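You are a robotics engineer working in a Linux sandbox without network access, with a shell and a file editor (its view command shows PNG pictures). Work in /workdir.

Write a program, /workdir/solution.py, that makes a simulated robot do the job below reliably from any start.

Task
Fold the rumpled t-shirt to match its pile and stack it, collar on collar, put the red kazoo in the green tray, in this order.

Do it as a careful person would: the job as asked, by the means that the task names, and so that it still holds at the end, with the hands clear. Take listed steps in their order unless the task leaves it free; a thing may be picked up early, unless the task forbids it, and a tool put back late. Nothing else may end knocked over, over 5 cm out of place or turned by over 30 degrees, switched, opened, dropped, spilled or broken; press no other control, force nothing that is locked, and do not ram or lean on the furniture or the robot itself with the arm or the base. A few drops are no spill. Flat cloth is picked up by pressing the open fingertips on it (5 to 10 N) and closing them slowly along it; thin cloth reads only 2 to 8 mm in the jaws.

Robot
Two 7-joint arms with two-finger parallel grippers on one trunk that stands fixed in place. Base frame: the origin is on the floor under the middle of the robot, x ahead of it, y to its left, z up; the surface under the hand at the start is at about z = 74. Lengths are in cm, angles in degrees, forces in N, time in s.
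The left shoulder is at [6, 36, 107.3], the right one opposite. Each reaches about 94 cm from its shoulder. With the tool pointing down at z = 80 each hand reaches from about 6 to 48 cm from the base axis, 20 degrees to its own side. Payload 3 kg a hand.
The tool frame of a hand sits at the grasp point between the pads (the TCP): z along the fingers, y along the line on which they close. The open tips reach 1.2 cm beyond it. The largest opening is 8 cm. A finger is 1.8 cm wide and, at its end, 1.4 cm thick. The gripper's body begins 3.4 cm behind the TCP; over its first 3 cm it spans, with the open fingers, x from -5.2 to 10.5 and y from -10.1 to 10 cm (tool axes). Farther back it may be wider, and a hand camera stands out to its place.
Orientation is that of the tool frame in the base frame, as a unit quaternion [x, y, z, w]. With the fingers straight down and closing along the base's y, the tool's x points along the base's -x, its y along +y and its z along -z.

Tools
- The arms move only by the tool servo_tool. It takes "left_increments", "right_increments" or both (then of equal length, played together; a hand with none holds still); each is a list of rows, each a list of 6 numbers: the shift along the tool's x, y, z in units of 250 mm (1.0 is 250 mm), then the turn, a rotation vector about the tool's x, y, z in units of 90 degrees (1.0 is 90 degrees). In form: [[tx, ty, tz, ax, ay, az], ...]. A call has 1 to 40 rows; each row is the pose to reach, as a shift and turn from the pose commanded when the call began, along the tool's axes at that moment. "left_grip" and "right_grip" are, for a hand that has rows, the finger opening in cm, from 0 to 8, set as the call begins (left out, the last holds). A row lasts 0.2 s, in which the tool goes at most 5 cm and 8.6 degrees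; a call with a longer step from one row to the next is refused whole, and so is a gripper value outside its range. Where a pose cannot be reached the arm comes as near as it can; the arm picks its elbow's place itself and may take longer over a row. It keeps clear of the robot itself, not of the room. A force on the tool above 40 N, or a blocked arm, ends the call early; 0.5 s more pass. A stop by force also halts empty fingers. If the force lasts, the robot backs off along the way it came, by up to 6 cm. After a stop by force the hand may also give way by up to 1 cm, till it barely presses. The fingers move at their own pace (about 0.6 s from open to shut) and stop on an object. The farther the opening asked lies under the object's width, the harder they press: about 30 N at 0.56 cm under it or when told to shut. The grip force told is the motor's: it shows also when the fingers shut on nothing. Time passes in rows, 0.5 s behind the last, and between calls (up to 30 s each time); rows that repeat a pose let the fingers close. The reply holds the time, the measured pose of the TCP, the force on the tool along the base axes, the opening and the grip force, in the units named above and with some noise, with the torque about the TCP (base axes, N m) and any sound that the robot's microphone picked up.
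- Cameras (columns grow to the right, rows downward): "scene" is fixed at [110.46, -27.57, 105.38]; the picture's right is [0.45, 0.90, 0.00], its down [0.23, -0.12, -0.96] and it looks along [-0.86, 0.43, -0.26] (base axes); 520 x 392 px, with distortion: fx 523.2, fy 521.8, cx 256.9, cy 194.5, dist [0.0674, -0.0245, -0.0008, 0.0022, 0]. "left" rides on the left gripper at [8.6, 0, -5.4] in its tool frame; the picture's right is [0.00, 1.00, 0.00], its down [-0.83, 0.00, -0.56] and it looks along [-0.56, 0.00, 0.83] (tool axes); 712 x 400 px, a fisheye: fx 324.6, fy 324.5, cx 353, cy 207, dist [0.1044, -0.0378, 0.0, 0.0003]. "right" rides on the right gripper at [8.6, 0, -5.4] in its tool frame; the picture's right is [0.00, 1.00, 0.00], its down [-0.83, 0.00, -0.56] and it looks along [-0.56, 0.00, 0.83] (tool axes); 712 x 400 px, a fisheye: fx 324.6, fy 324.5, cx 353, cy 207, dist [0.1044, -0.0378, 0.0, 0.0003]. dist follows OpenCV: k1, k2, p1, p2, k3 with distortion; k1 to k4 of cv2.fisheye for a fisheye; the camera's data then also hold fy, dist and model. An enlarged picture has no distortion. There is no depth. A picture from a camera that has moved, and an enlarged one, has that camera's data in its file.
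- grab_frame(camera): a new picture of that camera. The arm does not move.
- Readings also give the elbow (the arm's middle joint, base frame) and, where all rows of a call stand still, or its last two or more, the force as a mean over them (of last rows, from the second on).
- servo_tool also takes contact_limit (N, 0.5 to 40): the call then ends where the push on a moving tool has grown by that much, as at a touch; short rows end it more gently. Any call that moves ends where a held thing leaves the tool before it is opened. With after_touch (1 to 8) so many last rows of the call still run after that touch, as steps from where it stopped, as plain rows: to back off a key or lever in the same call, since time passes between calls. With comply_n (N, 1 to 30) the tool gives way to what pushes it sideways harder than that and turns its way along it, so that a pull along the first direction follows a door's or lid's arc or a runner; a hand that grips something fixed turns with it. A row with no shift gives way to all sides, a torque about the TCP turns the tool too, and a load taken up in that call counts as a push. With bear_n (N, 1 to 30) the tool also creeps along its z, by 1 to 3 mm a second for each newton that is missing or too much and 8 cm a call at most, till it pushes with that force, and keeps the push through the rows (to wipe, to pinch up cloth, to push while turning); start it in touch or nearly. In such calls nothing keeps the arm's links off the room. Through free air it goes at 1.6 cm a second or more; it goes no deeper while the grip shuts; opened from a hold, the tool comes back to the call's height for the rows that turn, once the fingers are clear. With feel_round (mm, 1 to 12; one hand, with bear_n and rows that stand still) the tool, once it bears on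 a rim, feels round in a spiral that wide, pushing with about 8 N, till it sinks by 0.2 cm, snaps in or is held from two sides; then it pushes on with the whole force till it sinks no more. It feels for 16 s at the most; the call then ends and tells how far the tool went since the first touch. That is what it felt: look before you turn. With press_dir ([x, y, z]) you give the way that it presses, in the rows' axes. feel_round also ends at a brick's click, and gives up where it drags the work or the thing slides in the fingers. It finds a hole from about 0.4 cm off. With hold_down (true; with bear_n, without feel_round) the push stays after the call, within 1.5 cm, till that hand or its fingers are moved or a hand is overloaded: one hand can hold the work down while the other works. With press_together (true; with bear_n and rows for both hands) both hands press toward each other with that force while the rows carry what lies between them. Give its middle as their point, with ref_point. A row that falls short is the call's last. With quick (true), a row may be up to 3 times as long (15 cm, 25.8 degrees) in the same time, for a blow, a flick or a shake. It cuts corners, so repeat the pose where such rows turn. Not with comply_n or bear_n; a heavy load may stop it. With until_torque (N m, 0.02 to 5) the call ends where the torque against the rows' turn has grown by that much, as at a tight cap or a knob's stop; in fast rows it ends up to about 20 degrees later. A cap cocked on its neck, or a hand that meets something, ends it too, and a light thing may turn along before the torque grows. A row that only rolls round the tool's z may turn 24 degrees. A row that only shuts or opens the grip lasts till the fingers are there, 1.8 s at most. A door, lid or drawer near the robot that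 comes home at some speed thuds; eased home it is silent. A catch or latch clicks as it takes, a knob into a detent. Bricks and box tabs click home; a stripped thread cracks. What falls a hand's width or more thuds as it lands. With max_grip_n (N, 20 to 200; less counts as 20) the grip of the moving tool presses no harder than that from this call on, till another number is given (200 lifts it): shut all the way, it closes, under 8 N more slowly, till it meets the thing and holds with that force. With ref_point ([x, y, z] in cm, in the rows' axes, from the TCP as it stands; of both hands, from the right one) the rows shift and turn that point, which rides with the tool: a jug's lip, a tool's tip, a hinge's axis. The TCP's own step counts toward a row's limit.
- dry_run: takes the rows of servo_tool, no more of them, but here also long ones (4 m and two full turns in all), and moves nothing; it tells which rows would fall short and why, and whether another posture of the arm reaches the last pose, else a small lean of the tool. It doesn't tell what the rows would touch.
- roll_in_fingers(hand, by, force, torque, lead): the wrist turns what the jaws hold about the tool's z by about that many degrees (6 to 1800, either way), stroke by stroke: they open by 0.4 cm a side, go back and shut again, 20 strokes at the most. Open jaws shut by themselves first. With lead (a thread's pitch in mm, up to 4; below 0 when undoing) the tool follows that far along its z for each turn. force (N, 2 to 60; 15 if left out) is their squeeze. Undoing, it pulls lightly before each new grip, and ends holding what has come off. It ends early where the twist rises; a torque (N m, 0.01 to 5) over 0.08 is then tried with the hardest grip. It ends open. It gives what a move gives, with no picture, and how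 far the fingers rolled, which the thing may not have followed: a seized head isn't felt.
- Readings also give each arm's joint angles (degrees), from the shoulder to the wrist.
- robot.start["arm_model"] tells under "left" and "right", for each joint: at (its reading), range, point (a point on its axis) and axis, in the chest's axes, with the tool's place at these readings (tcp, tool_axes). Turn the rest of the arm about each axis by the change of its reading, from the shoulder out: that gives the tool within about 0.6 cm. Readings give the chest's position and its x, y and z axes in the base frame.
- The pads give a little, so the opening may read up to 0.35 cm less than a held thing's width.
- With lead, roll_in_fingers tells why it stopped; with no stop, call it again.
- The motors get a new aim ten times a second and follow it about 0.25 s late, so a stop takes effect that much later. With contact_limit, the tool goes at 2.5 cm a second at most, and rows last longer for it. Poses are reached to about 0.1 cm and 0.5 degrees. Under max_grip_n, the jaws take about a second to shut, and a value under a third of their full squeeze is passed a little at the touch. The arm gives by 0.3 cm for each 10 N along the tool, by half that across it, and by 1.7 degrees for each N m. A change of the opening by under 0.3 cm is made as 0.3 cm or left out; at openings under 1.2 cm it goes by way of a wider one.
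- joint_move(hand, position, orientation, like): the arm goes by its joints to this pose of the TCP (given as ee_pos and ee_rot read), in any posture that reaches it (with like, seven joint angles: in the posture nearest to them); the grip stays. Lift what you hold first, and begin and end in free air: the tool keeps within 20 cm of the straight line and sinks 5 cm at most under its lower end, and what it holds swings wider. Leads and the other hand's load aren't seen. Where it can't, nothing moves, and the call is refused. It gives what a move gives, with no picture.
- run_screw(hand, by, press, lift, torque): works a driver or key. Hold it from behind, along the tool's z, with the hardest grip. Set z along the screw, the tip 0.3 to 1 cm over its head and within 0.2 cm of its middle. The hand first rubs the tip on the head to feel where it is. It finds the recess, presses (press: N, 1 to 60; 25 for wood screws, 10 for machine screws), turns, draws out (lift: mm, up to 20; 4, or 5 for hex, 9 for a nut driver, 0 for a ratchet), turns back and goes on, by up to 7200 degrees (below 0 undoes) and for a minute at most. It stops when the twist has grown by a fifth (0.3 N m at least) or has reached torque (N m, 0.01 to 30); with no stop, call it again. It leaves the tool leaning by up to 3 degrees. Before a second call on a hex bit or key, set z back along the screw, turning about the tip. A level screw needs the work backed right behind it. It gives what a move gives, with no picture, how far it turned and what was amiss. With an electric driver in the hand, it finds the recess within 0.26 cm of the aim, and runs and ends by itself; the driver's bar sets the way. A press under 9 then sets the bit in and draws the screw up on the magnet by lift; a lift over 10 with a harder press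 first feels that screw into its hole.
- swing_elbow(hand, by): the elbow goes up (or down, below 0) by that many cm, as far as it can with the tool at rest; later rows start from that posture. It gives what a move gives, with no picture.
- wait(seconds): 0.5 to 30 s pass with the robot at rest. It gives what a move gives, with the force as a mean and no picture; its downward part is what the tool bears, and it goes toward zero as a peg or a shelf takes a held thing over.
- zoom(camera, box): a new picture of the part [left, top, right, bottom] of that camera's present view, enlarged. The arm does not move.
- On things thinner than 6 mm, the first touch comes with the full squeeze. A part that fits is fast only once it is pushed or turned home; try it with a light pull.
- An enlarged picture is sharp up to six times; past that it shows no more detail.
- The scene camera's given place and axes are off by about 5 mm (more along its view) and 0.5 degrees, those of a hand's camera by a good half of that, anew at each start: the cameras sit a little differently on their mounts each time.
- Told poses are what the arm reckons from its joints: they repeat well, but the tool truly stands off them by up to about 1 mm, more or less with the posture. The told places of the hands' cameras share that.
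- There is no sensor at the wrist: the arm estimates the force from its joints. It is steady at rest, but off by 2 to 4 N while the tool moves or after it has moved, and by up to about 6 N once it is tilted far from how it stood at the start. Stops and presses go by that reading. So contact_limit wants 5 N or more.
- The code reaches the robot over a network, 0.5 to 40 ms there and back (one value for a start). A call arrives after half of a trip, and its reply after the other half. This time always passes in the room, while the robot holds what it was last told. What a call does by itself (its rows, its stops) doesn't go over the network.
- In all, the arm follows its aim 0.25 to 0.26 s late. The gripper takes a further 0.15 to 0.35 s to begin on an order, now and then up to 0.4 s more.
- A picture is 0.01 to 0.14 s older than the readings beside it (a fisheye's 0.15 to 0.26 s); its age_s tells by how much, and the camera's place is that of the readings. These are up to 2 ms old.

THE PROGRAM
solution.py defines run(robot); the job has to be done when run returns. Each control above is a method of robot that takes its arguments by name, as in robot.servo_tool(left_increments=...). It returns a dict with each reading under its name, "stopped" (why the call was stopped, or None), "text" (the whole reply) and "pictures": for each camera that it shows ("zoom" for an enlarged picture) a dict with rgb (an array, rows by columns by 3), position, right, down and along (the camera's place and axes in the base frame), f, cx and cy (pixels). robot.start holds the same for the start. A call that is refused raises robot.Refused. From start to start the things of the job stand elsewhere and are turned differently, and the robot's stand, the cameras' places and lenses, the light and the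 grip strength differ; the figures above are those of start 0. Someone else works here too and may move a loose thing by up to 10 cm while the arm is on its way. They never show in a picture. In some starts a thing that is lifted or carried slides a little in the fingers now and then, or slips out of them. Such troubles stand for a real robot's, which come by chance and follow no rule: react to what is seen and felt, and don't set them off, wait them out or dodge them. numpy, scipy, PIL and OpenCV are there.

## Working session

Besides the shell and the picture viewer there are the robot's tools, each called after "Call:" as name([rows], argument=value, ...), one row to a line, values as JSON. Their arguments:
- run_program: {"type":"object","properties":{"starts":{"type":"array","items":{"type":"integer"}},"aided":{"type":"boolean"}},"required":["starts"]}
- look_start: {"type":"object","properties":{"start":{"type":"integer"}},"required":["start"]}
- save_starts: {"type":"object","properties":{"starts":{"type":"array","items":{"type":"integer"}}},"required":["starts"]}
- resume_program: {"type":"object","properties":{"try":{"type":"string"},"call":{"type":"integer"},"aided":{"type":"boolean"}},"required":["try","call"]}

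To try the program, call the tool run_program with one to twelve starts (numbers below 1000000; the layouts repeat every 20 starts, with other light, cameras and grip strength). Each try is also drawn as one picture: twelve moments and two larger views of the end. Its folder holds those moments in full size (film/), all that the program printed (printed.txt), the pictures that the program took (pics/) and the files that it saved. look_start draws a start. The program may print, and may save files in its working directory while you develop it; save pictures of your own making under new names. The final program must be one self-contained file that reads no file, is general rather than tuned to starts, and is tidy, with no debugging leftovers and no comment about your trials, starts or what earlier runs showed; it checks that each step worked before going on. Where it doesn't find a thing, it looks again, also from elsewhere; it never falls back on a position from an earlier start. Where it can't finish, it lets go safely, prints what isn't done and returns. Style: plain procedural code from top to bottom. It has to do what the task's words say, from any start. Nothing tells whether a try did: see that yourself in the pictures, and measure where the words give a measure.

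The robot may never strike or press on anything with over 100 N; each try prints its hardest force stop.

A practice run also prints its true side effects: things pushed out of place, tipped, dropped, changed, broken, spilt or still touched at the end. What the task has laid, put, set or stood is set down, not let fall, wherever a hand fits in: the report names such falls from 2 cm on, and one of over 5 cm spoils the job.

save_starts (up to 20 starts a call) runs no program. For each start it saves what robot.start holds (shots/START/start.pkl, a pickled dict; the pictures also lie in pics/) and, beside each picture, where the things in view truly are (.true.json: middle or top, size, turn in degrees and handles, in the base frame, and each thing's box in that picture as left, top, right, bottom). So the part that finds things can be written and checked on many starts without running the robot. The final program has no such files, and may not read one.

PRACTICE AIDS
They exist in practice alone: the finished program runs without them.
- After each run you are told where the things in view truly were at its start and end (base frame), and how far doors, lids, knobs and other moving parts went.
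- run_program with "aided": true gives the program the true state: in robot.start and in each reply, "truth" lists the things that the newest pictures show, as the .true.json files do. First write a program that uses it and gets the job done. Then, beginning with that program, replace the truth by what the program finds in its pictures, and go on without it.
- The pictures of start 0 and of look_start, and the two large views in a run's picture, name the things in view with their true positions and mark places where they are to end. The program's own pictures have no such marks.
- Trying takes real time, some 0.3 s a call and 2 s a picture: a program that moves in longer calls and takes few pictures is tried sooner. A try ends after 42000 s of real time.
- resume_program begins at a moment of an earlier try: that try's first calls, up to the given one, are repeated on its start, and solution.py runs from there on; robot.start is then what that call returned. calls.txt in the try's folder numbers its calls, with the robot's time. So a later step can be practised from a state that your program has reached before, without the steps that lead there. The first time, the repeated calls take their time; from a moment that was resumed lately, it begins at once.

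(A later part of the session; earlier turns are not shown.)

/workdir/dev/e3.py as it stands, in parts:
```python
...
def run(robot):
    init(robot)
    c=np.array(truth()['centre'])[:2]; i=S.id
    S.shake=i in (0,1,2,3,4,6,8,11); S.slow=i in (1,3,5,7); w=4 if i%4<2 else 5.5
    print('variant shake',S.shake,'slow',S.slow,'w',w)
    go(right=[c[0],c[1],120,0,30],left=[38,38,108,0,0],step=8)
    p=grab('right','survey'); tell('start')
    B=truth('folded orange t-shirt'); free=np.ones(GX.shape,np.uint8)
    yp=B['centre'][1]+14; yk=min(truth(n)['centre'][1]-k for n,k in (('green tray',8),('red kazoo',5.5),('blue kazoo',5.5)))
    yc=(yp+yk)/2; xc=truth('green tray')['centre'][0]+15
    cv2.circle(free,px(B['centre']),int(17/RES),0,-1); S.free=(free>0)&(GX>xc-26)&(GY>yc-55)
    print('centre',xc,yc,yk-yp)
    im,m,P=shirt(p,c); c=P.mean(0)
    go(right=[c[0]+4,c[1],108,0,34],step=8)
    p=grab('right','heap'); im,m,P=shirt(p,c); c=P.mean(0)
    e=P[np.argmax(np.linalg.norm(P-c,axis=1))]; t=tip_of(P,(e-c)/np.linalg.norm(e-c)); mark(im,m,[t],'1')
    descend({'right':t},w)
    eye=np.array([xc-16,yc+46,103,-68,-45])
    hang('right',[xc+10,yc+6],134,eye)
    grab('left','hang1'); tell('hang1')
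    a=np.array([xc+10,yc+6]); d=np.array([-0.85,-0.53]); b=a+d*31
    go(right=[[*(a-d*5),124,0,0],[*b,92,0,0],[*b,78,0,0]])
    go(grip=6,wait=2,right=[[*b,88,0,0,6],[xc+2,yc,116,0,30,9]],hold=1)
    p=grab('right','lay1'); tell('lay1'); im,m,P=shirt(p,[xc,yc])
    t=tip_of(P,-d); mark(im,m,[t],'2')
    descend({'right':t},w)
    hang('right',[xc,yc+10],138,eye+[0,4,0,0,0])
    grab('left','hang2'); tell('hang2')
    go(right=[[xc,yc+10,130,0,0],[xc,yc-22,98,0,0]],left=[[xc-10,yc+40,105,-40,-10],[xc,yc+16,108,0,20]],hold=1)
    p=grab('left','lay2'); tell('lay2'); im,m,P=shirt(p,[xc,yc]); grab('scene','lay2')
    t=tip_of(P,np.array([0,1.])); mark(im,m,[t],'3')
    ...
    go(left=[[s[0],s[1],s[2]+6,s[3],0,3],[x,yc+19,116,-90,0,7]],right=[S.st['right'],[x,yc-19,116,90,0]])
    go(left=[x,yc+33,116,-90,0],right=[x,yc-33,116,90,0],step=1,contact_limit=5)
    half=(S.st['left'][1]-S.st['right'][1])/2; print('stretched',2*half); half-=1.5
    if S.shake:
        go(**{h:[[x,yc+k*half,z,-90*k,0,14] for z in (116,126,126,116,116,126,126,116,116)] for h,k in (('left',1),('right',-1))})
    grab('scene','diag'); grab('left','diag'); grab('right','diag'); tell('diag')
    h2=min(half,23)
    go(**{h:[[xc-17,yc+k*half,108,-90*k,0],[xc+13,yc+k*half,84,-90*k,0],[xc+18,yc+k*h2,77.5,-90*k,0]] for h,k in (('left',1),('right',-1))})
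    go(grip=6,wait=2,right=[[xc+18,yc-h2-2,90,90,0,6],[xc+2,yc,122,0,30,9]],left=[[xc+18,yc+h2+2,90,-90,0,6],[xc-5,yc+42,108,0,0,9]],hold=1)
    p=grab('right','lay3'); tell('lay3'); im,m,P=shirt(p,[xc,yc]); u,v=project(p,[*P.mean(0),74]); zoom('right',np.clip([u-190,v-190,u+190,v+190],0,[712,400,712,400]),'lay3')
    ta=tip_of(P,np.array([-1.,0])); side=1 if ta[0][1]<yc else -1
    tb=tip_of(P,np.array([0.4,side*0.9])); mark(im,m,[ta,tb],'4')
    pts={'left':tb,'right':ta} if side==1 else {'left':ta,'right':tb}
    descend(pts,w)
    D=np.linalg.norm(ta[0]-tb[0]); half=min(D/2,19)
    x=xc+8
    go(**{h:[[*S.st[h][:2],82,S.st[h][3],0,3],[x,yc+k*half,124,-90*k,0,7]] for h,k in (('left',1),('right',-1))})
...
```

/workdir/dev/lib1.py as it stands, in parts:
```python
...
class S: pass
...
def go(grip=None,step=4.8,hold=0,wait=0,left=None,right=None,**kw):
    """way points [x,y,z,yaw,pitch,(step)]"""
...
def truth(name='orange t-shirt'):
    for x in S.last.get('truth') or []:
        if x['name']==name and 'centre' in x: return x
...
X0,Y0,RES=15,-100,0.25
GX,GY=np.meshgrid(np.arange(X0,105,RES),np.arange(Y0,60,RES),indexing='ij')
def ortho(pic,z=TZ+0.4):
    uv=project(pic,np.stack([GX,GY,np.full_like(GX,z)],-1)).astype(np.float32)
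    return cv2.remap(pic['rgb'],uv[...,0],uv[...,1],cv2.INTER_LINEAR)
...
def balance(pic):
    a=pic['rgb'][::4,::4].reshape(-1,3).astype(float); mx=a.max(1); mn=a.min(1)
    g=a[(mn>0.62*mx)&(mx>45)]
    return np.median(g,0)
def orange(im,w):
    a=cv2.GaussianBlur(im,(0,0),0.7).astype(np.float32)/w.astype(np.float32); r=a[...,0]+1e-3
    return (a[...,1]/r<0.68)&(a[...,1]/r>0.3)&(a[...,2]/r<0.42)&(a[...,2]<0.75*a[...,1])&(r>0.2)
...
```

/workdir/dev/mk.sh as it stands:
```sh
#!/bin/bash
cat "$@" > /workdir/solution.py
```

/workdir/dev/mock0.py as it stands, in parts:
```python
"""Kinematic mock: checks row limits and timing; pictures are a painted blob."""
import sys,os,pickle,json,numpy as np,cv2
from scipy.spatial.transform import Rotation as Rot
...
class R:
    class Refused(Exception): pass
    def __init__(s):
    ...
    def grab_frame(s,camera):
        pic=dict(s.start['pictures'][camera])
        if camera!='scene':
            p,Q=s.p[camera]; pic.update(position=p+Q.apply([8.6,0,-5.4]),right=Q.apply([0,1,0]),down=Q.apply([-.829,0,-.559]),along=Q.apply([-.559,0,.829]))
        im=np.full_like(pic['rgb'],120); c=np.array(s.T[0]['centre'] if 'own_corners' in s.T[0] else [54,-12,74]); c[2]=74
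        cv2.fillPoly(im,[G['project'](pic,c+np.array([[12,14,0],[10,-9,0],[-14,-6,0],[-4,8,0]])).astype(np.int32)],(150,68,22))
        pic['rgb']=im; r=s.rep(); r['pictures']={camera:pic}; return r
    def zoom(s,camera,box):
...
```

Call:
run_program(starts=[0,1,2,3,4,5,6,7,8,10,11,14], aided=true)

```text
start 0: the program crashed; ended at 1 s after 2 calls; force stops 0; side effects: none; picture: runs/005_start0/film.png
truly, at the start (base frame, cm): orange t-shirt middle [54.5, -11.5, 76.8], its own corners (two of the hem, then the upper outer ends) [[56.6, -5.3, 74.2], [47.7, -7.8, 74.2], [44.9, -10.6, 74.1], [62.9, -7.5, 74.1]], the middle of its top edge [51.8, -21.4, 74.2], 20% lying open; red kazoo middle [51.7, 24.0, 75.3], turned 79.0 degrees; green tray top [36.9, 21.5, 74.5], turned -88.0 degrees; blue kazoo middle [57.5, 24.2, 75.3], turned -96.0 degrees; green tray middle [36.9, 21.5, 75.2], turned -88.0 degrees; folded orange t-shirt middle [51.6, -49.2, 77.9], turned -99.0 degrees
truly, at the end (base frame, cm): orange t-shirt middle [54.5, -11.5, 76.8], its own corners (two of the hem, then the upper outer ends) [[56.6, -5.3, 74.2], [47.7, -7.8, 74.2], [44.9, -10.6, 74.1], [62.9, -7.5, 74.1]], the middle of its top edge [51.8, -21.4, 74.2], 20% lying open; red kazoo middle [51.7, 24.0, 75.3], turned 79.0 degrees; green tray top [36.9, 21.5, 74.5], turned -88.0 degrees; green tray middle [36.9, 21.5, 75.2], turned -88.0 degrees; blue kazoo middle [57.5, 24.2, 75.3], turned -96.0 degrees
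variant shake True slow False w 4
[1] t=1.2 n3 real 3 l:[38.0, 38.0, 107.9] e[-0.02, 0.02, -0.07],0.3 F[0.2, -0.6, -0.9] g8.0/0.1 r:[54.5, -11.5, 120.0] e[0.0, -0.02, -0.01],0.7 F[0.8, -0.5, 0.4] g8.0/0.0  
  TRUTH start H [[56.6, -5.3, 74.2], [47.7, -7.8, 74.2]] S [[44.9, -10.6, 74.1], [62.9, -7.5, 74.1]] N [51.8, -21.4, 74.2] open 0.2 top 81.3
Traceback (most recent call last):
  File "solution.py", line 164, in run
    yp=B['centre'][1]+14; yk=min(truth(n)['centre'][1]-k for n,k in (('green tray',8),('red kazoo',5.5),('blue kazoo',5.5)))
       ~^^^^^^^^^^
TypeError: 'NoneType' object is not subscriptable

start 1: the program crashed; ended at 2 s after 2 calls; force stops 0; side effects: none; picture: runs/005_start1/film.png
truly, at the start (base frame, cm): orange t-shirt middle [52.5, -18.2, 76.7], its own corners (two of the hem, then the upper outer ends) [[51.8, -19.0, 74.1], [57.2, -16.9, 74.1], [61.0, -15.5, 74.2], [43.8, -21.3, 74.1]], the middle of its top edge [62.8, -20.9, 74.3], 24% lying open; red kazoo middle [51.0, 24.7, 75.3], turned -112.0 degrees; green tray top [37.0, 21.3, 74.5], turned -69.0 degrees; blue kazoo middle [59.9, 18.5, 75.3], turned -98.0 degrees; green tray middle [37.0, 21.3, 75.2], turned -69.0 degrees
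truly, at the end (base frame, cm): orange t-shirt middle [52.5, -18.2, 76.7], its own corners (two of the hem, then the upper outer ends) [[51.8, -19.0, 74.1], [57.2, -16.9, 74.1], [61.0, -15.5, 74.2], [43.8, -21.3, 74.1]], the middle of its top edge [62.8, -20.9, 74.3], 24% lying open; red kazoo middle [51.0, 24.7, 75.3], turned -112.0 degrees; green tray top [37.0, 21.3, 74.5], turned -69.0 degrees; green tray middle [37.0, 21.3, 75.2], turned -69.0 degrees; blue kazoo middle [59.9, 18.5, 75.3], turned -98.0 degrees
variant shake True slow True w 4
[1] t=2.1 n4 real 6 l:[38.2, 38.0, 108.0] e[0.15, -0.02, 0.02],0.0 F[0.2, 0.1, 0.6] g8.0/0.0 r:[52.6, -18.2, 119.8] e[0.09, -0.05, -0.15],0.3 F[-0.8, 1.6, 0.5] g8.0/0.0  
  TRUTH start H [[51.8, -19.0, 74.1], [57.2, -16.9, 74.1]] S [[61.0, -15.5, 74.2], [43.8, -21.3, 74.1]] N [62.8, -20.9, 74.3] open 0.24 top 81.7
Traceback (most recent call last):
  File "solution.py", line 164, in run
    yp=B['centre'][1]+14; yk=min(truth(n)['centre'][1]-k for n,k in (('green tray',8),('red kazoo',5.5),('blue kazoo',5.5)))
       ~^^^^^^^^^^
TypeError: 'NoneType' object is not subscriptable

start 2: the program crashed; ended at 2 s after 2 calls; force stops 0; side effects: none; picture: runs/005_start2/film.png
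truly, at the start (base frame, cm): orange t-shirt middle [64.8, -31.0, 76.7], its own corners (two of the hem, then the upper outer ends) [[64.9, -30.0, 74.1], [61.8, -34.9, 74.1], [59.5, -38.2, 74.2], [70.0, -23.4, 74.1]], the middle of its top edge [54.9, -34.9, 74.3], 24% lying open; red kazoo middle [59.6, 5.9, 75.3], turned 67.0 degrees; green tray top [45.9, 5.9, 74.5], turned -84.0 degrees; blue kazoo middle [68.5, 4.3, 75.3], turned -120.0 degrees; green tray middle [45.9, 5.9, 75.2], turned -84.0 degrees; folded orange t-shirt middle [56.7, -72.4, 77.9], turned -105.0 degrees; folded orange t-shirt middle [57.2, -73.1, 75.8], turned -107.0 degrees; shirt board middle [57.3, -72.9, 74.4], turned -106.0 degrees
truly, at the end (base frame, cm): orange t-shirt middle [64.8, -31.0, 76.7], its own corners (two of the hem, then the upper outer ends) [[64.9, -30.0, 74.1], [61.8, -34.9, 74.1], [59.5, -38.2, 74.2], [70.0, -23.4, 74.1]], the middle of its top edge [54.9, -34.9, 74.3], 24% lying open; red kazoo middle [59.6, 5.9, 75.3], turned 67.0 degrees; green tray top [45.9, 5.9, 74.5], turned -84.0 degrees
variant shake True slow False w 5.5
[1] t=1.7 n5 real 5 l:[37.9, 38.0, 108.0] e[-0.06, 0.03, -0.04],0.4 F[-0.1, -0.5, -0.9] g7.99/0.0 r:[64.8, -31.0, 120.0] e[-0.04, 0.03, 0.05],0.1 F[1.0, 1.0, -0.5] g7.99/0.0  
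  TRUTH start H [[64.9, -30.0, 74.1], [61.8, -34.9, 74.1]] S [[59.5, -38.2, 74.2], [70.0, -23.4, 74.1]] N [54.9, -34.9, 74.3] open 0.24 top 81.7
Traceback (most recent call last):
  File "solution.py", line 164, in run
    yp=B['centre'][1]+14; yk=min(truth(n)['centre'][1]-k for n,k in (('green tray',8),('red kazoo',5.5),('blue kazoo',5.5)))
       ~^^^^^^^^^^
TypeError: 'NoneType' object is not subscriptable

start 3: the program crashed; ended at 2 s after 2 calls; force stops 0; side effects: none; picture: runs/005_start3/film.png
truly, at the start (base frame, cm): orange t-shirt middle [60.0, -7.9, 76.8], its own corners (two of the hem, then the upper outer ends) [[66.3, -9.8, 74.2], [63.5, -1.1, 74.2], [60.5, 1.7, 74.1], [64.3, -16.2, 74.1]], the middle of its top edge [50.1, -5.7, 74.2], 20% lying open; red kazoo middle [57.5, 30.3, 75.3], turned -99.0 degrees; green tray top [43.8, 30.3, 74.5], turned -85.0 degrees; green tray middle [43.8, 30.3, 75.2], turned -85.0 degrees; blue kazoo middle [64.6, 28.7, 75.3], turned -100.0 degrees; folded orange t-shirt middle [56.6, -37.3, 77.9], turned -86.0 degrees; folded orange t-shirt middle [57.2, -37.8, 75.8], turned -89.0 degrees; shirt board middle [57.3, -37.6, 74.4], turned -88.0 degrees
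truly, at the end (base frame, cm): orange t-shirt middle [60.0, -7.9, 76.8], its own corners (two of the hem, then the upper outer ends) [[66.3, -9.8, 74.2], [63.5, -1.1, 74.2], [60.5, 1.7, 74.1], [64.3, -16.2, 74.1]], the middle of its top edge [50.1, -5.7, 74.2], 20% lying open; red kazoo middle [57.5, 30.3, 75.3], turned -99.0 degrees; green tray top [43.8, 30.3, 74.5], turned -85.0 degrees; green tray middle [43.8, 30.3, 75.2], turned -85.0 degrees; blue kazoo middle [64.6, 28.7, 75.3], turned -100.0 degrees
variant shake True slow True w 5.5
[1] t=2.0 n3 real 6 l:[38.1, 38.0, 108.0] e[0.08, 0.02, 0.01],0.1 F[0.7, -0.3, -0.1] g8.0/0.0 r:[60.1, -8.0, 119.9] e[0.09, -0.05, -0.06],0.2 F[-0.4, 0.8, 0.5] g8.0/0.1  
  TRUTH start H [[66.3, -9.8, 74.2], [63.5, -1.1, 74.2]] S [[60.5, 1.7, 74.1], [64.3, -16.2, 74.1]] N [50.1, -5.7, 74.2] open 0.2 top 81.3
Traceback (most recent call last):
  File "solution.py", line 164, in run
    yp=B['centre'][1]+14; yk=min(truth(n)['centre'][1]-k for n,k in (('green tray',8),('red kazoo',5.5),('blue kazoo',5.5)))
       ~^^^^^^^^^^
TypeError: 'NoneType' object is not subscriptable

start 4: the program crashed; ended at 1 s after 2 calls; force stops 0; side effects: none; picture: runs/005_start4/film.png
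truly, at the start (base frame, cm): orange t-shirt middle [55.0, -11.1, 76.7], its own corners (two of the hem, then the upper outer ends) [[55.2, -10.1, 74.1], [51.5, -14.6, 74.1], [48.9, -17.7, 74.2], [60.9, -4.1, 74.1]], the middle of its top edge [44.6, -13.9, 74.3], 24% lying open; red kazoo middle [48.5, 29.0, 75.3], turned 107.0 degrees; green tray top [35.1, 20.1, 74.5], turned -92.0 degrees; blue kazoo middle [56.3, 23.6, 75.3], turned -109.0 degrees; green tray middle [35.1, 20.1, 75.2], turned -92.0 degrees; folded orange t-shirt middle [49.3, -48.8, 77.9], turned -56.0 degrees; folded orange t-shirt middle [50.1, -48.9, 75.8], turned -59.0 degrees; shirt board middle [50.0, -48.7, 74.4], turned -58.0 degrees
truly, at the end (base frame, cm): orange t-shirt middle [55.0, -11.1, 76.7], its own corners (two of the hem, then the upper outer ends) [[55.2, -10.1, 74.1], [51.5, -14.6, 74.1], [48.9, -17.7, 74.2], [60.9, -4.1, 74.1]], the middle of its top edge [44.6, -13.9, 74.3], 24% lying open; red kazoo middle [48.5, 29.0, 75.3], turned 107.0 degrees; green tray top [35.1, 20.1, 74.5], turned -92.0 degrees; green tray middle [35.1, 20.1, 75.2], turned -92.0 degrees; blue kazoo middle [56.3, 23.6, 75.3], turned -109.0 degrees
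variant shake True slow False w 4
[1] t=1.3 n3 real 4 l:[37.9, 38.0, 107.9] e[-0.09, -0.05, -0.06],0.4 F[0.4, 0.8, 0.1] g8.0/0.0 r:[55.0, -11.1, 119.9] e[0.04, -0.02, -0.06],0.5 F[1.2, 0.0, 0.8] g8.0/0.1  
  TRUTH start H [[55.2, -10.1, 74.1], [51.5, -14.6, 74.1]] S [[48.9, -17.7, 74.2], [60.9, -4.1, 74.1]] N [44.6, -13.9, 74.3] open 0.24 top 81.7
Traceback (most recent call last):
  File "solution.py", line 164, in run
    yp=B['centre'][1]+14; yk=min(truth(n)['centre'][1]-k for n,k in (('green tray',8),('red kazoo',5.5),('blue kazoo',5.5)))
       ~^^^^^^^^^^
TypeError: 'NoneType' object is not subscriptable

start 5: the program crashed; ended at 2 s after 2 calls; force stops 0; side effects: none; picture: runs/005_start5/film.png
truly, at the start (base frame, cm): orange t-shirt middle [53.0, -13.9, 76.7], its own corners (two of the hem, then the upper outer ends) [[52.9, -15.0, 74.1], [56.4, -10.3, 74.1], [58.9, -7.2, 74.2], [47.4, -21.1, 74.1]], the middle of its top edge [63.3, -10.8, 74.3], 24% lying open; red kazoo middle [49.8, 19.9, 75.3], turned 109.0 degrees; green tray top [36.5, 20.1, 74.5], turned -97.0 degrees; blue kazoo middle [59.7, 25.3, 75.3], turned -92.0 degrees; green tray middle [36.5, 20.1, 75.2], turned -97.0 degrees; folded orange t-shirt middle [49.0, -52.7, 77.9], turned -58.0 degrees; folded orange t-shirt middle [49.8, -52.9, 75.8], turned -60.0 degrees; shirt board middle [49.8, -52.7, 74.4], turned -59.0 degrees
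truly, at the end (base frame, cm): orange t-shirt middle [53.0, -13.9, 76.7], its own corners (two of the hem, then the upper outer ends) [[52.9, -15.0, 74.1], [56.4, -10.3, 74.1], [58.9, -7.2, 74.2], [47.4, -21.1, 74.1]], the middle of its top edge [63.3, -10.8, 74.3], 24% lying open; red kazoo middle [49.8, 19.9, 75.3], turned 109.0 degrees; green tray top [36.5, 20.1, 74.5], turned -97.0 degrees; green tray middle [36.5, 20.1, 75.2], turned -97.0 degrees; blue kazoo middle [59.7, 25.3, 75.3], turned -92.0 degrees
variant shake False slow True w 4
[1] t=2.1 n4 real 6 l:[38.0, 38.0, 108.0] e[-0.02, -0.03, -0.03],0.2 F[-0.6, -0.7, 1.1] g8.0/0.0 r:[53.1, -14.0, 120.0] e[0.1, -0.09, -0.05],0.3 F[-0.7, -0.8, -0.7] g8.0/0.1  
  TRUTH start H [[52.9, -15.0, 74.1], [56.4, -10.3, 74.1]] S [[58.9, -7.2, 74.2], [47.4, -21.1, 74.1]] N [63.3, -10.8, 74.3] open 0.24 top 81.7
Traceback (most recent call last):
  File "solution.py", line 164, in run
    yp=B['centre'][1]+14; yk=min(truth(n)['centre'][1]-k for n,k in (('green tray',8),('red kazoo',5.5),('blue kazoo',5.5)))
       ~^^^^^^^^^^
TypeError: 'NoneType' object is not subscriptable

start 6: the program crashed; ended at 1 s after 2 calls; force stops 0; side effects: none; picture: runs/005_start6/film.png
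truly, at the start (base frame, cm): orange t-shirt middle [58.1, -6.9, 76.8], its own corners (two of the hem, then the upper outer ends) [[52.4, -3.6, 74.2], [53.2, -12.8, 74.2], [55.5, -16.1, 74.1], [55.8, 2.2, 74.1]], the middle of its top edge [67.3, -11.3, 74.2], 21% lying open; red kazoo middle [55.2, 25.4, 75.3], turned -68.0 degrees; green tray top [40.5, 25.1, 74.5], turned -94.0 degrees; green tray middle [40.5, 25.1, 75.2], turned -94.0 degrees; folded orange t-shirt middle [56.6, -37.9, 77.9], turned -74.0 degrees; blue kazoo middle [63.6, 31.3, 75.3], turned -79.0 degrees; folded orange t-shirt middle [57.3, -38.3, 75.8], turned -76.0 degrees; shirt board middle [57.3, -38.1, 74.4], turned -75.0 degrees
truly, at the end (base frame, cm): orange t-shirt middle [58.1, -6.9, 76.8], its own corners (two of the hem, then the upper outer ends) [[52.4, -3.6, 74.2], [53.2, -12.8, 74.2], [55.5, -16.1, 74.1], [55.8, 2.2, 74.1]], the middle of its top edge [67.3, -11.3, 74.2], 21% lying open; red kazoo middle [55.2, 25.4, 75.3], turned -68.0 degrees; green tray top [40.5, 25.1, 74.5], turned -94.0 degrees; green tray middle [40.5, 25.1, 75.2], turned -94.0 degrees; blue kazoo middle [63.6, 31.3, 75.3], turned -79.0 degrees
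variant shake True slow False w 5.5
[1] t=1.4 n4 real 5 l:[38.0, 38.0, 107.9] e[0.0, -0.03, -0.06],0.3 F[1.3, -1.4, -1.2] g8.01/0.1 r:[58.2, -7.0, 120.0] e[0.08, -0.06, -0.02],0.5 F[1.0, -2.4, -0.8] g8.01/0.0  
  TRUTH start H [[52.4, -3.6, 74.2], [53.2, -12.8, 74.2]] S [[55.5, -16.1, 74.1], [55.8, 2.2, 74.1]] N [67.3, -11.3, 74.2] open 0.21 top 81.3
Traceback (most recent call last):
  File "solution.py", line 164, in run
    yp=B['centre'][1]+14; yk=min(truth(n)['centre'][1]-k for n,k in (('green tray',8),('red kazoo',5.5),('blue kazoo',5.5)))
       ~^^^^^^^^^^
TypeError: 'NoneType' object is not subscriptable

start 7: the program crashed; ended at 2 s after 2 calls; force stops 0; side effects: none; picture: runs/005_start7/film.png
truly, at the start (base frame, cm): orange t-shirt middle [53.3, -16.7, 76.8], its own corners (two of the hem, then the upper outer ends) [[48.4, -12.3, 74.2], [47.2, -21.4, 74.2], [48.7, -25.1, 74.1], [53.0, -7.4, 74.1]], the middle of its top edge [61.3, -23.0, 74.2], 20% lying open; red kazoo middle [50.5, 21.0, 75.3], turned -90.0 degrees; green tray top [40.0, 15.1, 74.5], turned -76.0 degrees; blue kazoo middle [57.1, 16.9, 75.3], turned -97.0 degrees; green tray middle [40.0, 15.1, 75.2], turned -76.0 degrees; folded orange t-shirt middle [46.6, -49.6, 77.9], turned -58.0 degrees; folded orange t-shirt middle [47.4, -49.7, 75.8], turned -61.0 degrees; shirt board middle [47.4, -49.5, 74.4], turned -59.0 degrees
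truly, at the end (base frame, cm): orange t-shirt middle [53.3, -16.7, 76.8], its own corners (two of the hem, then the upper outer ends) [[48.4, -12.3, 74.2], [47.2, -21.4, 74.2], [48.7, -25.1, 74.1], [53.0, -7.4, 74.1]], the middle of its top edge [61.3, -23.0, 74.2], 20% lying open; red kazoo middle [50.5, 21.0, 75.3], turned -90.0 degrees; green tray top [40.0, 15.1, 74.5], turned -76.0 degrees; green tray middle [40.0, 15.1, 75.2], turned -76.0 degrees; blue kazoo middle [57.1, 16.9, 75.3], turned -97.0 degrees
variant shake False slow True w 5.5
[1] t=2.1 n4 real 6 l:[37.9, 38.0, 108.0] e[-0.08, -0.04, -0.04],0.1 F[1.5, 0.1, 0.9] g8.0/0.1 r:[53.3, -16.7, 120.0] e[0.0, -0.04, -0.01],0.3 F[0.4, 0.2, -3.2] g8.0/0.0  
  TRUTH start H [[48.4, -12.3, 74.2], [47.2, -21.4, 74.2]] S [[48.7, -25.1, 74.1], [53.0, -7.4, 74.1]] N [61.3, -23.0, 74.2] open 0.2 top 81.3
Traceback (most recent call last):
  File "solution.py", line 164, in run
    yp=B['centre'][1]+14; yk=min(truth(n)['centre'][1]-k for n,k in (('green tray',8),('red kazoo',5.5),('blue kazoo',5.5)))
       ~^^^^^^^^^^
TypeError: 'NoneType' object is not subscriptable

start 8: the program crashed; ended at 1 s after 2 calls; force stops 0; side effects: none; picture: runs/005_start8/film.png
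truly, at the start (base frame, cm): orange t-shirt middle [53.6, -14.1, 76.7], its own corners (two of the hem, then the upper outer ends) [[53.8, -15.2, 74.1], [55.5, -9.6, 74.1], [56.8, -5.8, 74.2], [50.7, -22.9, 74.1]], the middle of its top edge [62.2, -7.7, 74.3], 25% lying open; red kazoo middle [50.8, 24.4, 75.3], turned -91.0 degrees; green tray top [40.1, 20.9, 74.5], turned -105.0 degrees; blue kazoo middle [58.1, 25.7, 75.3], turned -94.0 degrees; green tray middle [40.1, 20.9, 75.2], turned -105.0 degrees; folded orange t-shirt middle [47.4, -45.1, 77.9], turned -113.0 degrees; folded orange t-shirt middle [47.7, -45.8, 75.8], turned -115.0 degrees; shirt board middle [47.9, -45.7, 74.4], turned -114.0 degrees
truly, at the end (base frame, cm): orange t-shirt middle [53.6, -14.1, 76.7], its own corners (two of the hem, then the upper outer ends) [[53.8, -15.2, 74.1], [55.5, -9.6, 74.1], [56.8, -5.8, 74.2], [50.7, -22.9, 74.1]], the middle of its top edge [62.2, -7.7, 74.3], 25% lying open; red kazoo middle [50.8, 24.4, 75.3], turned -91.0 degrees; green tray top [40.1, 20.9, 74.5], turned -105.0 degrees; green tray middle [40.1, 20.9, 75.2], turned -105.0 degrees; blue kazoo middle [58.1, 25.7, 75.3], turned -94.0 degrees
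variant shake True slow False w 4
[1] t=1.2 n3 real 5 l:[38.0, 38.0, 107.9] e[-0.04, 0.04, -0.07],0.4 F[0.9, -0.6, -0.1] g8.01/0.0 r:[53.6, -14.1, 120.0] e[0.02, 0.02, -0.04],0.7 F[-0.9, -1.5, -1.4] g8.01/0.1  
  TRUTH start H [[53.8, -15.2, 74.1], [55.5, -9.6, 74.1]] S [[56.8, -5.8, 74.2], [50.7, -22.9, 74.1]] N [62.2, -7.7, 74.3] open 0.25 top 81.7
Traceback (most recent call last):
  File "solution.py", line 164, in run
    yp=B['centre'][1]+14; yk=min(truth(n)['centre'][1]-k for n,k in (('green tray',8),('red kazoo',5.5),('blue kazoo',5.5)))
       ~^^^^^^^^^^
TypeError: 'NoneType' object is not subscriptable

start 10: the program crashed; ended at 1 s after 2 calls; force stops 0; side effects: none; picture: runs/005_start10/film.png
truly, at the start (base frame, cm): orange t-shirt middle [60.2, -11.3, 76.7], its own corners (two of the hem, then the upper outer ends) [[60.6, -10.3, 74.1], [56.2, -14.2, 74.1], [53.1, -16.8, 74.2], [67.2, -5.3, 74.1]], the middle of its top edge [49.5, -12.4, 74.3], 24% lying open; red kazoo middle [54.1, 23.5, 75.3], turned -86.0 degrees; green tray top [41.0, 20.8, 74.5], turned -83.0 degrees; green tray middle [41.0, 20.8, 75.2], turned -83.0 degrees; blue kazoo middle [63.7, 22.7, 75.3], turned -93.0 degrees; folded orange t-shirt middle [51.9, -49.5, 77.9], turned -70.0 degrees; folded orange t-shirt middle [52.7, -49.8, 75.8], turned -72.0 degrees; shirt board middle [52.7, -49.6, 74.4], turned -71.0 degrees
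truly, at the end (base frame, cm): orange t-shirt middle [60.2, -11.3, 76.7], its own corners (two of the hem, then the upper outer ends) [[60.6, -10.3, 74.1], [56.2, -14.2, 74.1], [53.1, -16.8, 74.2], [67.2, -5.3, 74.1]], the middle of its top edge [49.5, -12.4, 74.3], 24% lying open; red kazoo middle [54.1, 23.5, 75.3], turned -86.0 degrees; green tray top [41.0, 20.8, 74.5], turned -83.0 degrees; green tray middle [41.0, 20.8, 75.2], turned -83.0 degrees; blue kazoo middle [63.7, 22.7, 75.3], turned -93.0 degrees
variant shake False slow False w 5.5
[1] t=1.2 n3 real 3 l:[38.0, 38.0, 107.9] e[0.0, -0.02, -0.07],0.4 F[-0.8, -0.1, -1.2] g8.01/0.0 r:[60.2, -11.4, 119.9] e[0.01, -0.08, -0.08],0.3 F[0.7, -0.9, -2.3] g8.01/0.0  
  TRUTH start H [[60.6, -10.3, 74.1], [56.2, -14.2, 74.1]] S [[53.1, -16.8, 74.2], [67.2, -5.3, 74.1]] N [49.5, -12.4, 74.3] open 0.24 top 81.7
Traceback (most recent call last):
  File "solution.py", line 164, in run
    yp=B['centre'][1]+14; yk=min(truth(n)['centre'][1]-k for n,k in (('green tray',8),('red kazoo',5.5),('blue kazoo',5.5)))
       ~^^^^^^^^^^
TypeError: 'NoneType' object is not subscriptable

start 11: the program crashed; ended at 1 s after 2 calls; force stops 0; side effects: none; picture: runs/005_start11/film.png
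truly, at the start (base frame, cm): orange t-shirt middle [52.9, -12.5, 76.8], its own corners (two of the hem, then the upper outer ends) [[46.4, -13.1, 74.2], [52.2, -20.2, 74.2], [56.0, -21.6, 74.1], [45.9, -6.4, 74.1]], the middle of its top edge [63.0, -10.9, 74.2], 20% lying open; red kazoo middle [50.8, 21.0, 75.3], turned -99.0 degrees; green tray top [39.6, 22.6, 74.5], turned -76.0 degrees; blue kazoo middle [56.6, 24.6, 75.3], turned -95.0 degrees; green tray middle [39.6, 22.6, 75.2], turned -76.0 degrees; folded orange t-shirt middle [46.4, -47.8, 77.9], turned -55.0 degrees; folded orange t-shirt middle [47.2, -47.9, 75.8], turned -57.0 degrees; shirt board middle [47.1, -47.7, 74.4], turned -56.0 degrees
truly, at the end (base frame, cm): orange t-shirt middle [52.9, -12.5, 76.8], its own corners (two of the hem, then the upper outer ends) [[46.4, -13.1, 74.2], [52.2, -20.2, 74.2], [56.0, -21.6, 74.1], [45.9, -6.4, 74.1]], the middle of its top edge [63.0, -10.9, 74.2], 20% lying open; red kazoo middle [50.8, 21.0, 75.3], turned -99.0 degrees; green tray top [39.6, 22.6, 74.5], turned -76.0 degrees; green tray middle [39.6, 22.6, 75.2], turned -76.0 degrees; blue kazoo middle [56.6, 24.6, 75.3], turned -95.0 degrees
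variant shake True slow False w 5.5
[1] t=1.3 n3 real 4 l:[37.9, 38.0, 108.0] e[-0.07, 0.0, 0.0],0.2 F[0.2, -0.7, 0.3] g7.99/0.1 r:[52.9, -12.5, 120.1] e[-0.04, 0.01, 0.06],0.4 F[1.0, 0.0, -0.6] g7.99/0.0  
  TRUTH start H [[46.4, -13.1, 74.2], [52.2, -20.2, 74.2]] S [[56.0, -21.6, 74.1], [45.9, -6.4, 74.1]] N [63.0, -10.9, 74.2] open 0.2 top 81.3
Traceback (most recent call last):
  File "solution.py", line 164, in run
    yp=B['centre'][1]+14; yk=min(truth(n)['centre'][1]-k for n,k in (('green tray',8),('red kazoo',5.5),('blue kazoo',5.5)))
       ~^^^^^^^^^^
TypeError: 'NoneType' object is not subscriptable

start 14: the program crashed; ended at 1 s after 2 calls; force stops 0; side effects: none; picture: runs/005_start14/film.png
truly, at the start (base frame, cm): orange t-shirt middle [53.1, -6.9, 76.8], its own corners (two of the hem, then the upper outer ends) [[47.1, -4.2, 74.2], [48.7, -13.3, 74.2], [51.3, -16.4, 74.1], [49.9, 1.8, 74.1]], the middle of its top edge [62.6, -10.5, 74.2], 20% lying open; red kazoo middle [48.7, 33.0, 75.3], turned -45.0 degrees; green tray top [36.2, 29.8, 74.5], turned -85.0 degrees; blue kazoo middle [59.2, 30.7, 75.3], turned -96.0 degrees; green tray middle [36.2, 29.8, 75.2], turned -85.0 degrees; folded orange t-shirt middle [46.9, -37.7, 77.9], turned -83.0 degrees; folded orange t-shirt middle [47.6, -38.2, 75.8], turned -86.0 degrees; shirt board middle [47.6, -38.0, 74.4], turned -84.0 degrees
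truly, at the end (base frame, cm): orange t-shirt middle [53.1, -6.9, 76.8], its own corners (two of the hem, then the upper outer ends) [[47.1, -4.2, 74.2], [48.7, -13.3, 74.2], [51.3, -16.4, 74.1], [49.9, 1.8, 74.1]], the middle of its top edge [62.6, -10.5, 74.2], 20% lying open; red kazoo middle [48.7, 33.0, 75.3], turned -45.0 degrees; green tray top [36.2, 29.8, 74.5], turned -85.0 degrees; green tray middle [36.2, 29.8, 75.2], turned -85.0 degrees; blue kazoo middle [59.2, 30.7, 75.3], turned -96.0 degrees
variant shake False slow False w 5.5
[1] t=1.3 n3 real 4 l:[38.0, 38.0, 108.0] e[0.03, -0.02, 0.0],0.3 F[2.8, 0.6, 0.3] g8.0/0.1 r:[53.1, -6.9, 120.0] e[0.0, 0.01, -0.05],0.4 F[2.1, -1.0, 0.1] g8.0/0.0  
  TRUTH start H [[47.1, -4.2, 74.2], [48.7, -13.3, 74.2]] S [[51.3, -16.4, 74.1], [49.9, 1.8, 74.1]] N [62.6, -10.5, 74.2] open 0.2 top 81.3
Traceback (most recent call last):
  File "solution.py", line 164, in run
    yp=B['centre'][1]+14; yk=min(truth(n)['centre'][1]-k for n,k in (('green tray',8),('red kazoo',5.5),('blue kazoo',5.5)))
       ~^^^^^^^^^^
TypeError: 'NoneType' object is not subscriptable
```

```bash
cd /workdir; cut -c1-260 runs/005_start0/printed.txt
```

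```text
variant shake True slow False w 4
[1] t=1.2 n3 real 3 l:[38.0, 38.0, 107.9] e[-0.02, 0.02, -0.07],0.3 F[0.2, -0.6, -0.9] g8.0/0.1 r:[54.5, -11.5, 120.0] e[0.0, -0.02, -0.01],0.7 F[0.8, -0.5, 0.4] g8.0/0.0  
  TRUTH start H [[56.6, -5.3, 74.2], [47.7, -7.8, 74.2]] S [[44.9, -10.6, 74.1], [62.9, -7.5, 74.1]] N [51.8, -21.4, 74.2] open 0.2 top 81.3
Traceback (most recent call last):
  File "solution.py", line 164, in run
    yp=B['centre'][1]+14; yk=min(truth(n)['centre'][1]-k for n,k in (('green tray',8),('red kazoo',5.5),('blue kazoo',5.5)))
       ~^^^^^^^^^^
TypeError: 'NoneType' object is not subscriptable
```

```bash
cd /workdir && cat > dev/v1.py <<'E'
import glob
exec(open('dev/lib1.py').read())
ims=[]
for i in (0,2,3,7,8,14):
    p,T,st=pickle.load(open(glob.glob(f'runs/005_start{i}/p01*')[0],'rb'))
    w=balance(p); im=ortho(p); m=orange(im,w)
    o=np.clip(im/w*150,0,255).astype(np.uint8)[:,:,::-1].copy()
    cs,_=cv2.findContours(m.astype(np.uint8),cv2.RETR_LIST,cv2.CHAIN_APPROX_NONE); cv2.drawContours(o,cs,-1,(0,255,0),1)
    ims.append(o[:300])
cv2.imwrite('dev/t.png',np.vstack([np.hstack(ims[k:k+2]) for k in range(0,6,2)]))
E
python3 dev/v1.py
```

```text
(no output)
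```

View /workdir/dev/t.png

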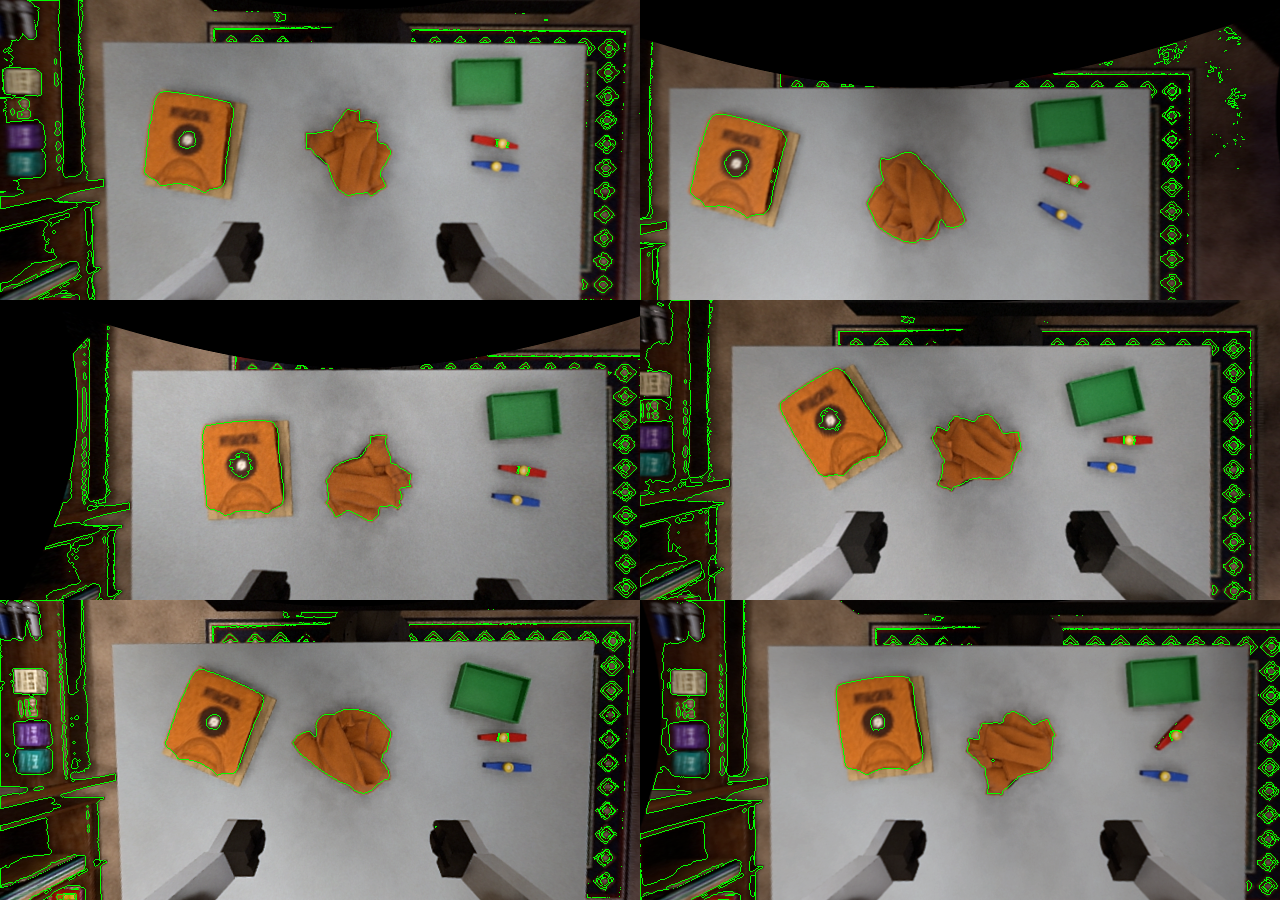

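```bash
cd /workdir && cat >> dev/lib1.py <<'E'
_log=[]
def print(*a,**k):
    if not _log: _log.append(open('log.txt','w'))
    _log[0].write(' '.join(str(x) for x in a)+'\n'); _log[0].flush()
def parts(m,least):
    n,lab,st,ce=cv2.connectedComponentsWithStats(m.astype(np.uint8)); out=[]
    for i in np.argsort(-st[1:,4])+1:
        if st[i,4]*RES*RES<least: break
        cs,_=cv2.findContours((lab==i).astype(np.uint8),cv2.RETR_EXTERNAL,cv2.CHAIN_APPROX_NONE)
        o=np.zeros(m.shape,np.uint8); cv2.drawContours(o,cs,-1,1,-1); out.append(o>0)
    return out
def survey(p):
    w=balance(p); im=ortho(p); a=cv2.GaussianBlur(im,(0,0),0.7)/w
    grey=(a.min(2)>0.75*a.max(2))&(a.min(2)>0.4)
    g=parts(cv2.morphologyEx(grey.astype(np.uint8),cv2.MORPH_OPEN,np.ones((9,9))),500)[0]
    table=np.zeros(g.shape,np.uint8); cv2.fillConvexPoly(table,cv2.convexHull(cv2.findNonZero(g.astype(np.uint8))),1)
    table=cv2.erode(table,np.ones((3,3)))>0
    o=parts(orange(im,w)&table,150)
    def rectness(m):
        r=cv2.minAreaRect(cv2.findNonZero(m.astype(np.uint8))); return m.sum()/(r[1][0]*r[1][1])
    o.sort(key=rectness); heap,pile=o[0],o[-1]
    sat=(a.min(2)<0.6*a.max(2))&table&(a.max(2)>0.2)
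    rest=sat&~(cv2.dilate((heap|pile).astype(np.uint8),np.ones((33,33)))>0)
    rest=np.any(parts(rest,6),0)
    return table,heap,pile,rest
E
python3 - <<'E'
s=open('dev/e3.py').read()
a=s.index("    B=truth('folded"); b=s.index("    go(right=[c[0]+4")
s=s[:a]+"""    table,heap,pile,rest=survey(p)
    yp=GY[pile].max()+2; yk=GY[rest].min()+1.5; yc=(yp+yk)/2; xc=GX[table].min()+26
    S.free=table&~(cv2.dilate(pile.astype(np.uint8),np.ones((9,9)))>0)&~(cv2.dilate(rest.astype(np.uint8),np.ones((5,5)))>0)
    print('centre',xc,yc,yk-yp); c=np.array([GX[heap].mean(),GY[heap].mean()])
"""+s[b:]
s=s.replace("left=[38,38,108,0,0],step=8)","left=[38,38,108,0,0],step=8,hold=3)").replace("108,0,34],step=8)","108,0,34],step=8,hold=3)")
s=s.replace("30,9]],hold=1)","30,9]],hold=2)").replace("0,0,9]],hold=1)","0,0,9]],hold=2)")
s=s.replace("    c=np.array(truth()['centre'])[:2]; i=S.id","    c=np.array([52,-14]); i=S.id")
open('dev/e3.py','w').write(s)
s=open('dev/mock0.py').read()
s=s.replace("        pic['rgb']=im;","        if s.first: s.first=False; pic=pickle.load(open(glob.glob(f'/workdir/runs/005_start{n}/p01*')[0],'rb'))[0]; im=pic['rgb']\n        pic['rgb']=im;").replace("import sys,","import glob,sys,").replace("    class Refused","    first=True\n    class Refused")
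open('dev/mock0.py','w').write(s)
E
dev/mk.sh dev/lib1.py dev/e3.py; for i in 0 1 2 3 4 5 6 7 8 10 11 14; do python3 dev/mock0.py $i 2>&1 | grep -E "Error"; grep -E "centre|^\[42" /tmp/mock_start$i/log.txt | cut -c1-30 | tr '\n' ' '; grep centre /tmp/mock_start$i/log.txt; done; grep -h -o "real [0-9]*" runs/005*/printed.txt | tr '\n' ' '
```

```text
centre 51.5 -12.5 54.5 [42] t=70.3 n13 real 0 l:[46.5 centre 51.5 -12.5 54.5
centre 53.0 -16.0 59.0 [42] t=72.9 n13 real 0 l:[48.0 centre 53.0 -16.0 59.0
centre 63.0 -31.0 61.0 [42] t=79.9 n13 real 0 l:[58.0 centre 63.0 -31.0 61.0
centre 58.5 -2.0 50.5 [42] t=75.5 n14 real 0 l:[53.5 centre 58.5 -2.0 50.5
centre 52.25 -11.125 49.75 [42] t=70.5 n13 real 0 l:[47.2 centre 52.25 -11.125 49.75
ValueError: attempt to get argmax of an empty sequence
centre 53.25 -56.75 -34.0 centre 53.25 -56.75 -34.0
centre 57.5 -3.75 45.5 [42] t=72.5 n13 real 0 l:[52.5 centre 57.5 -3.75 45.5
ValueError: attempt to get argmax of an empty sequence
centre 52.75 -57.375 -41.75 centre 52.75 -57.375 -41.75
centre 51.5 -9.0 46.5 [42] t=71.1 n13 real 0 l:[46.5 centre 51.5 -9.0 46.5
centre 57.75 -11.625 51.25 centre 57.75 -11.625 51.25
centre 52.25 -8.875 50.25 [42] t=71.1 n13 real 0 l:[47.3 centre 52.25 -8.875 50.25
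centre 52.5 -2.0 50.5 centre 52.5 -2.0 50.5
real 3 real 6 real 3 real 4 real 4 real 5 real 6 real 4 real 6 real 5 real 6 real 5 
```

```bash
cd /workdir && python3 - <<'E'
s=open('dev/lib1.py').read()
s=s.replace("&table&(a.max(2)>0.2)","&(cv2.erode(table.astype(np.uint8),np.ones((19,19)))>0)&(a.max(2)>0.2)")
open('dev/lib1.py','w').write(s)
E
dev/mk.sh dev/lib1.py dev/e3.py; for i in 0 1 2 3 4 5 6 7 8 10 11 14; do python3 dev/mock0.py $i 2>&1 | grep -E "Error"; grep centre /tmp/mock_start$i/log.txt | tr '\n' ' '; grep "^\[" /tmp/mock_start$i/log.txt | tail -1 | cut -c1-20; done
```

```text
centre 51.5 -12.5 54.5 [42] t=70.3 n13 real
centre 53.0 -16.0 59.0 [42] t=72.9 n13 real
centre 63.0 -31.0 61.0 [42] t=79.9 n13 real
centre 58.5 -2.0 50.5 [42] t=75.5 n14 real
centre 52.25 -11.125 49.75 [42] t=70.5 n13 real
centre 53.25 -13.0 53.5 [38] t=64.1 n13 real
centre 57.5 -3.75 45.5 [42] t=72.5 n13 real
centre 52.75 -14.125 44.75 [38] t=64.1 n13 real
centre 51.5 -9.0 46.5 [42] t=71.1 n13 real
centre 57.75 -11.625 51.25 [38] t=63.5 n13 real
centre 52.25 -8.875 50.25 [42] t=71.1 n13 real
centre 52.5 -2.0 50.5 [38] t=62.5 n13 real
```

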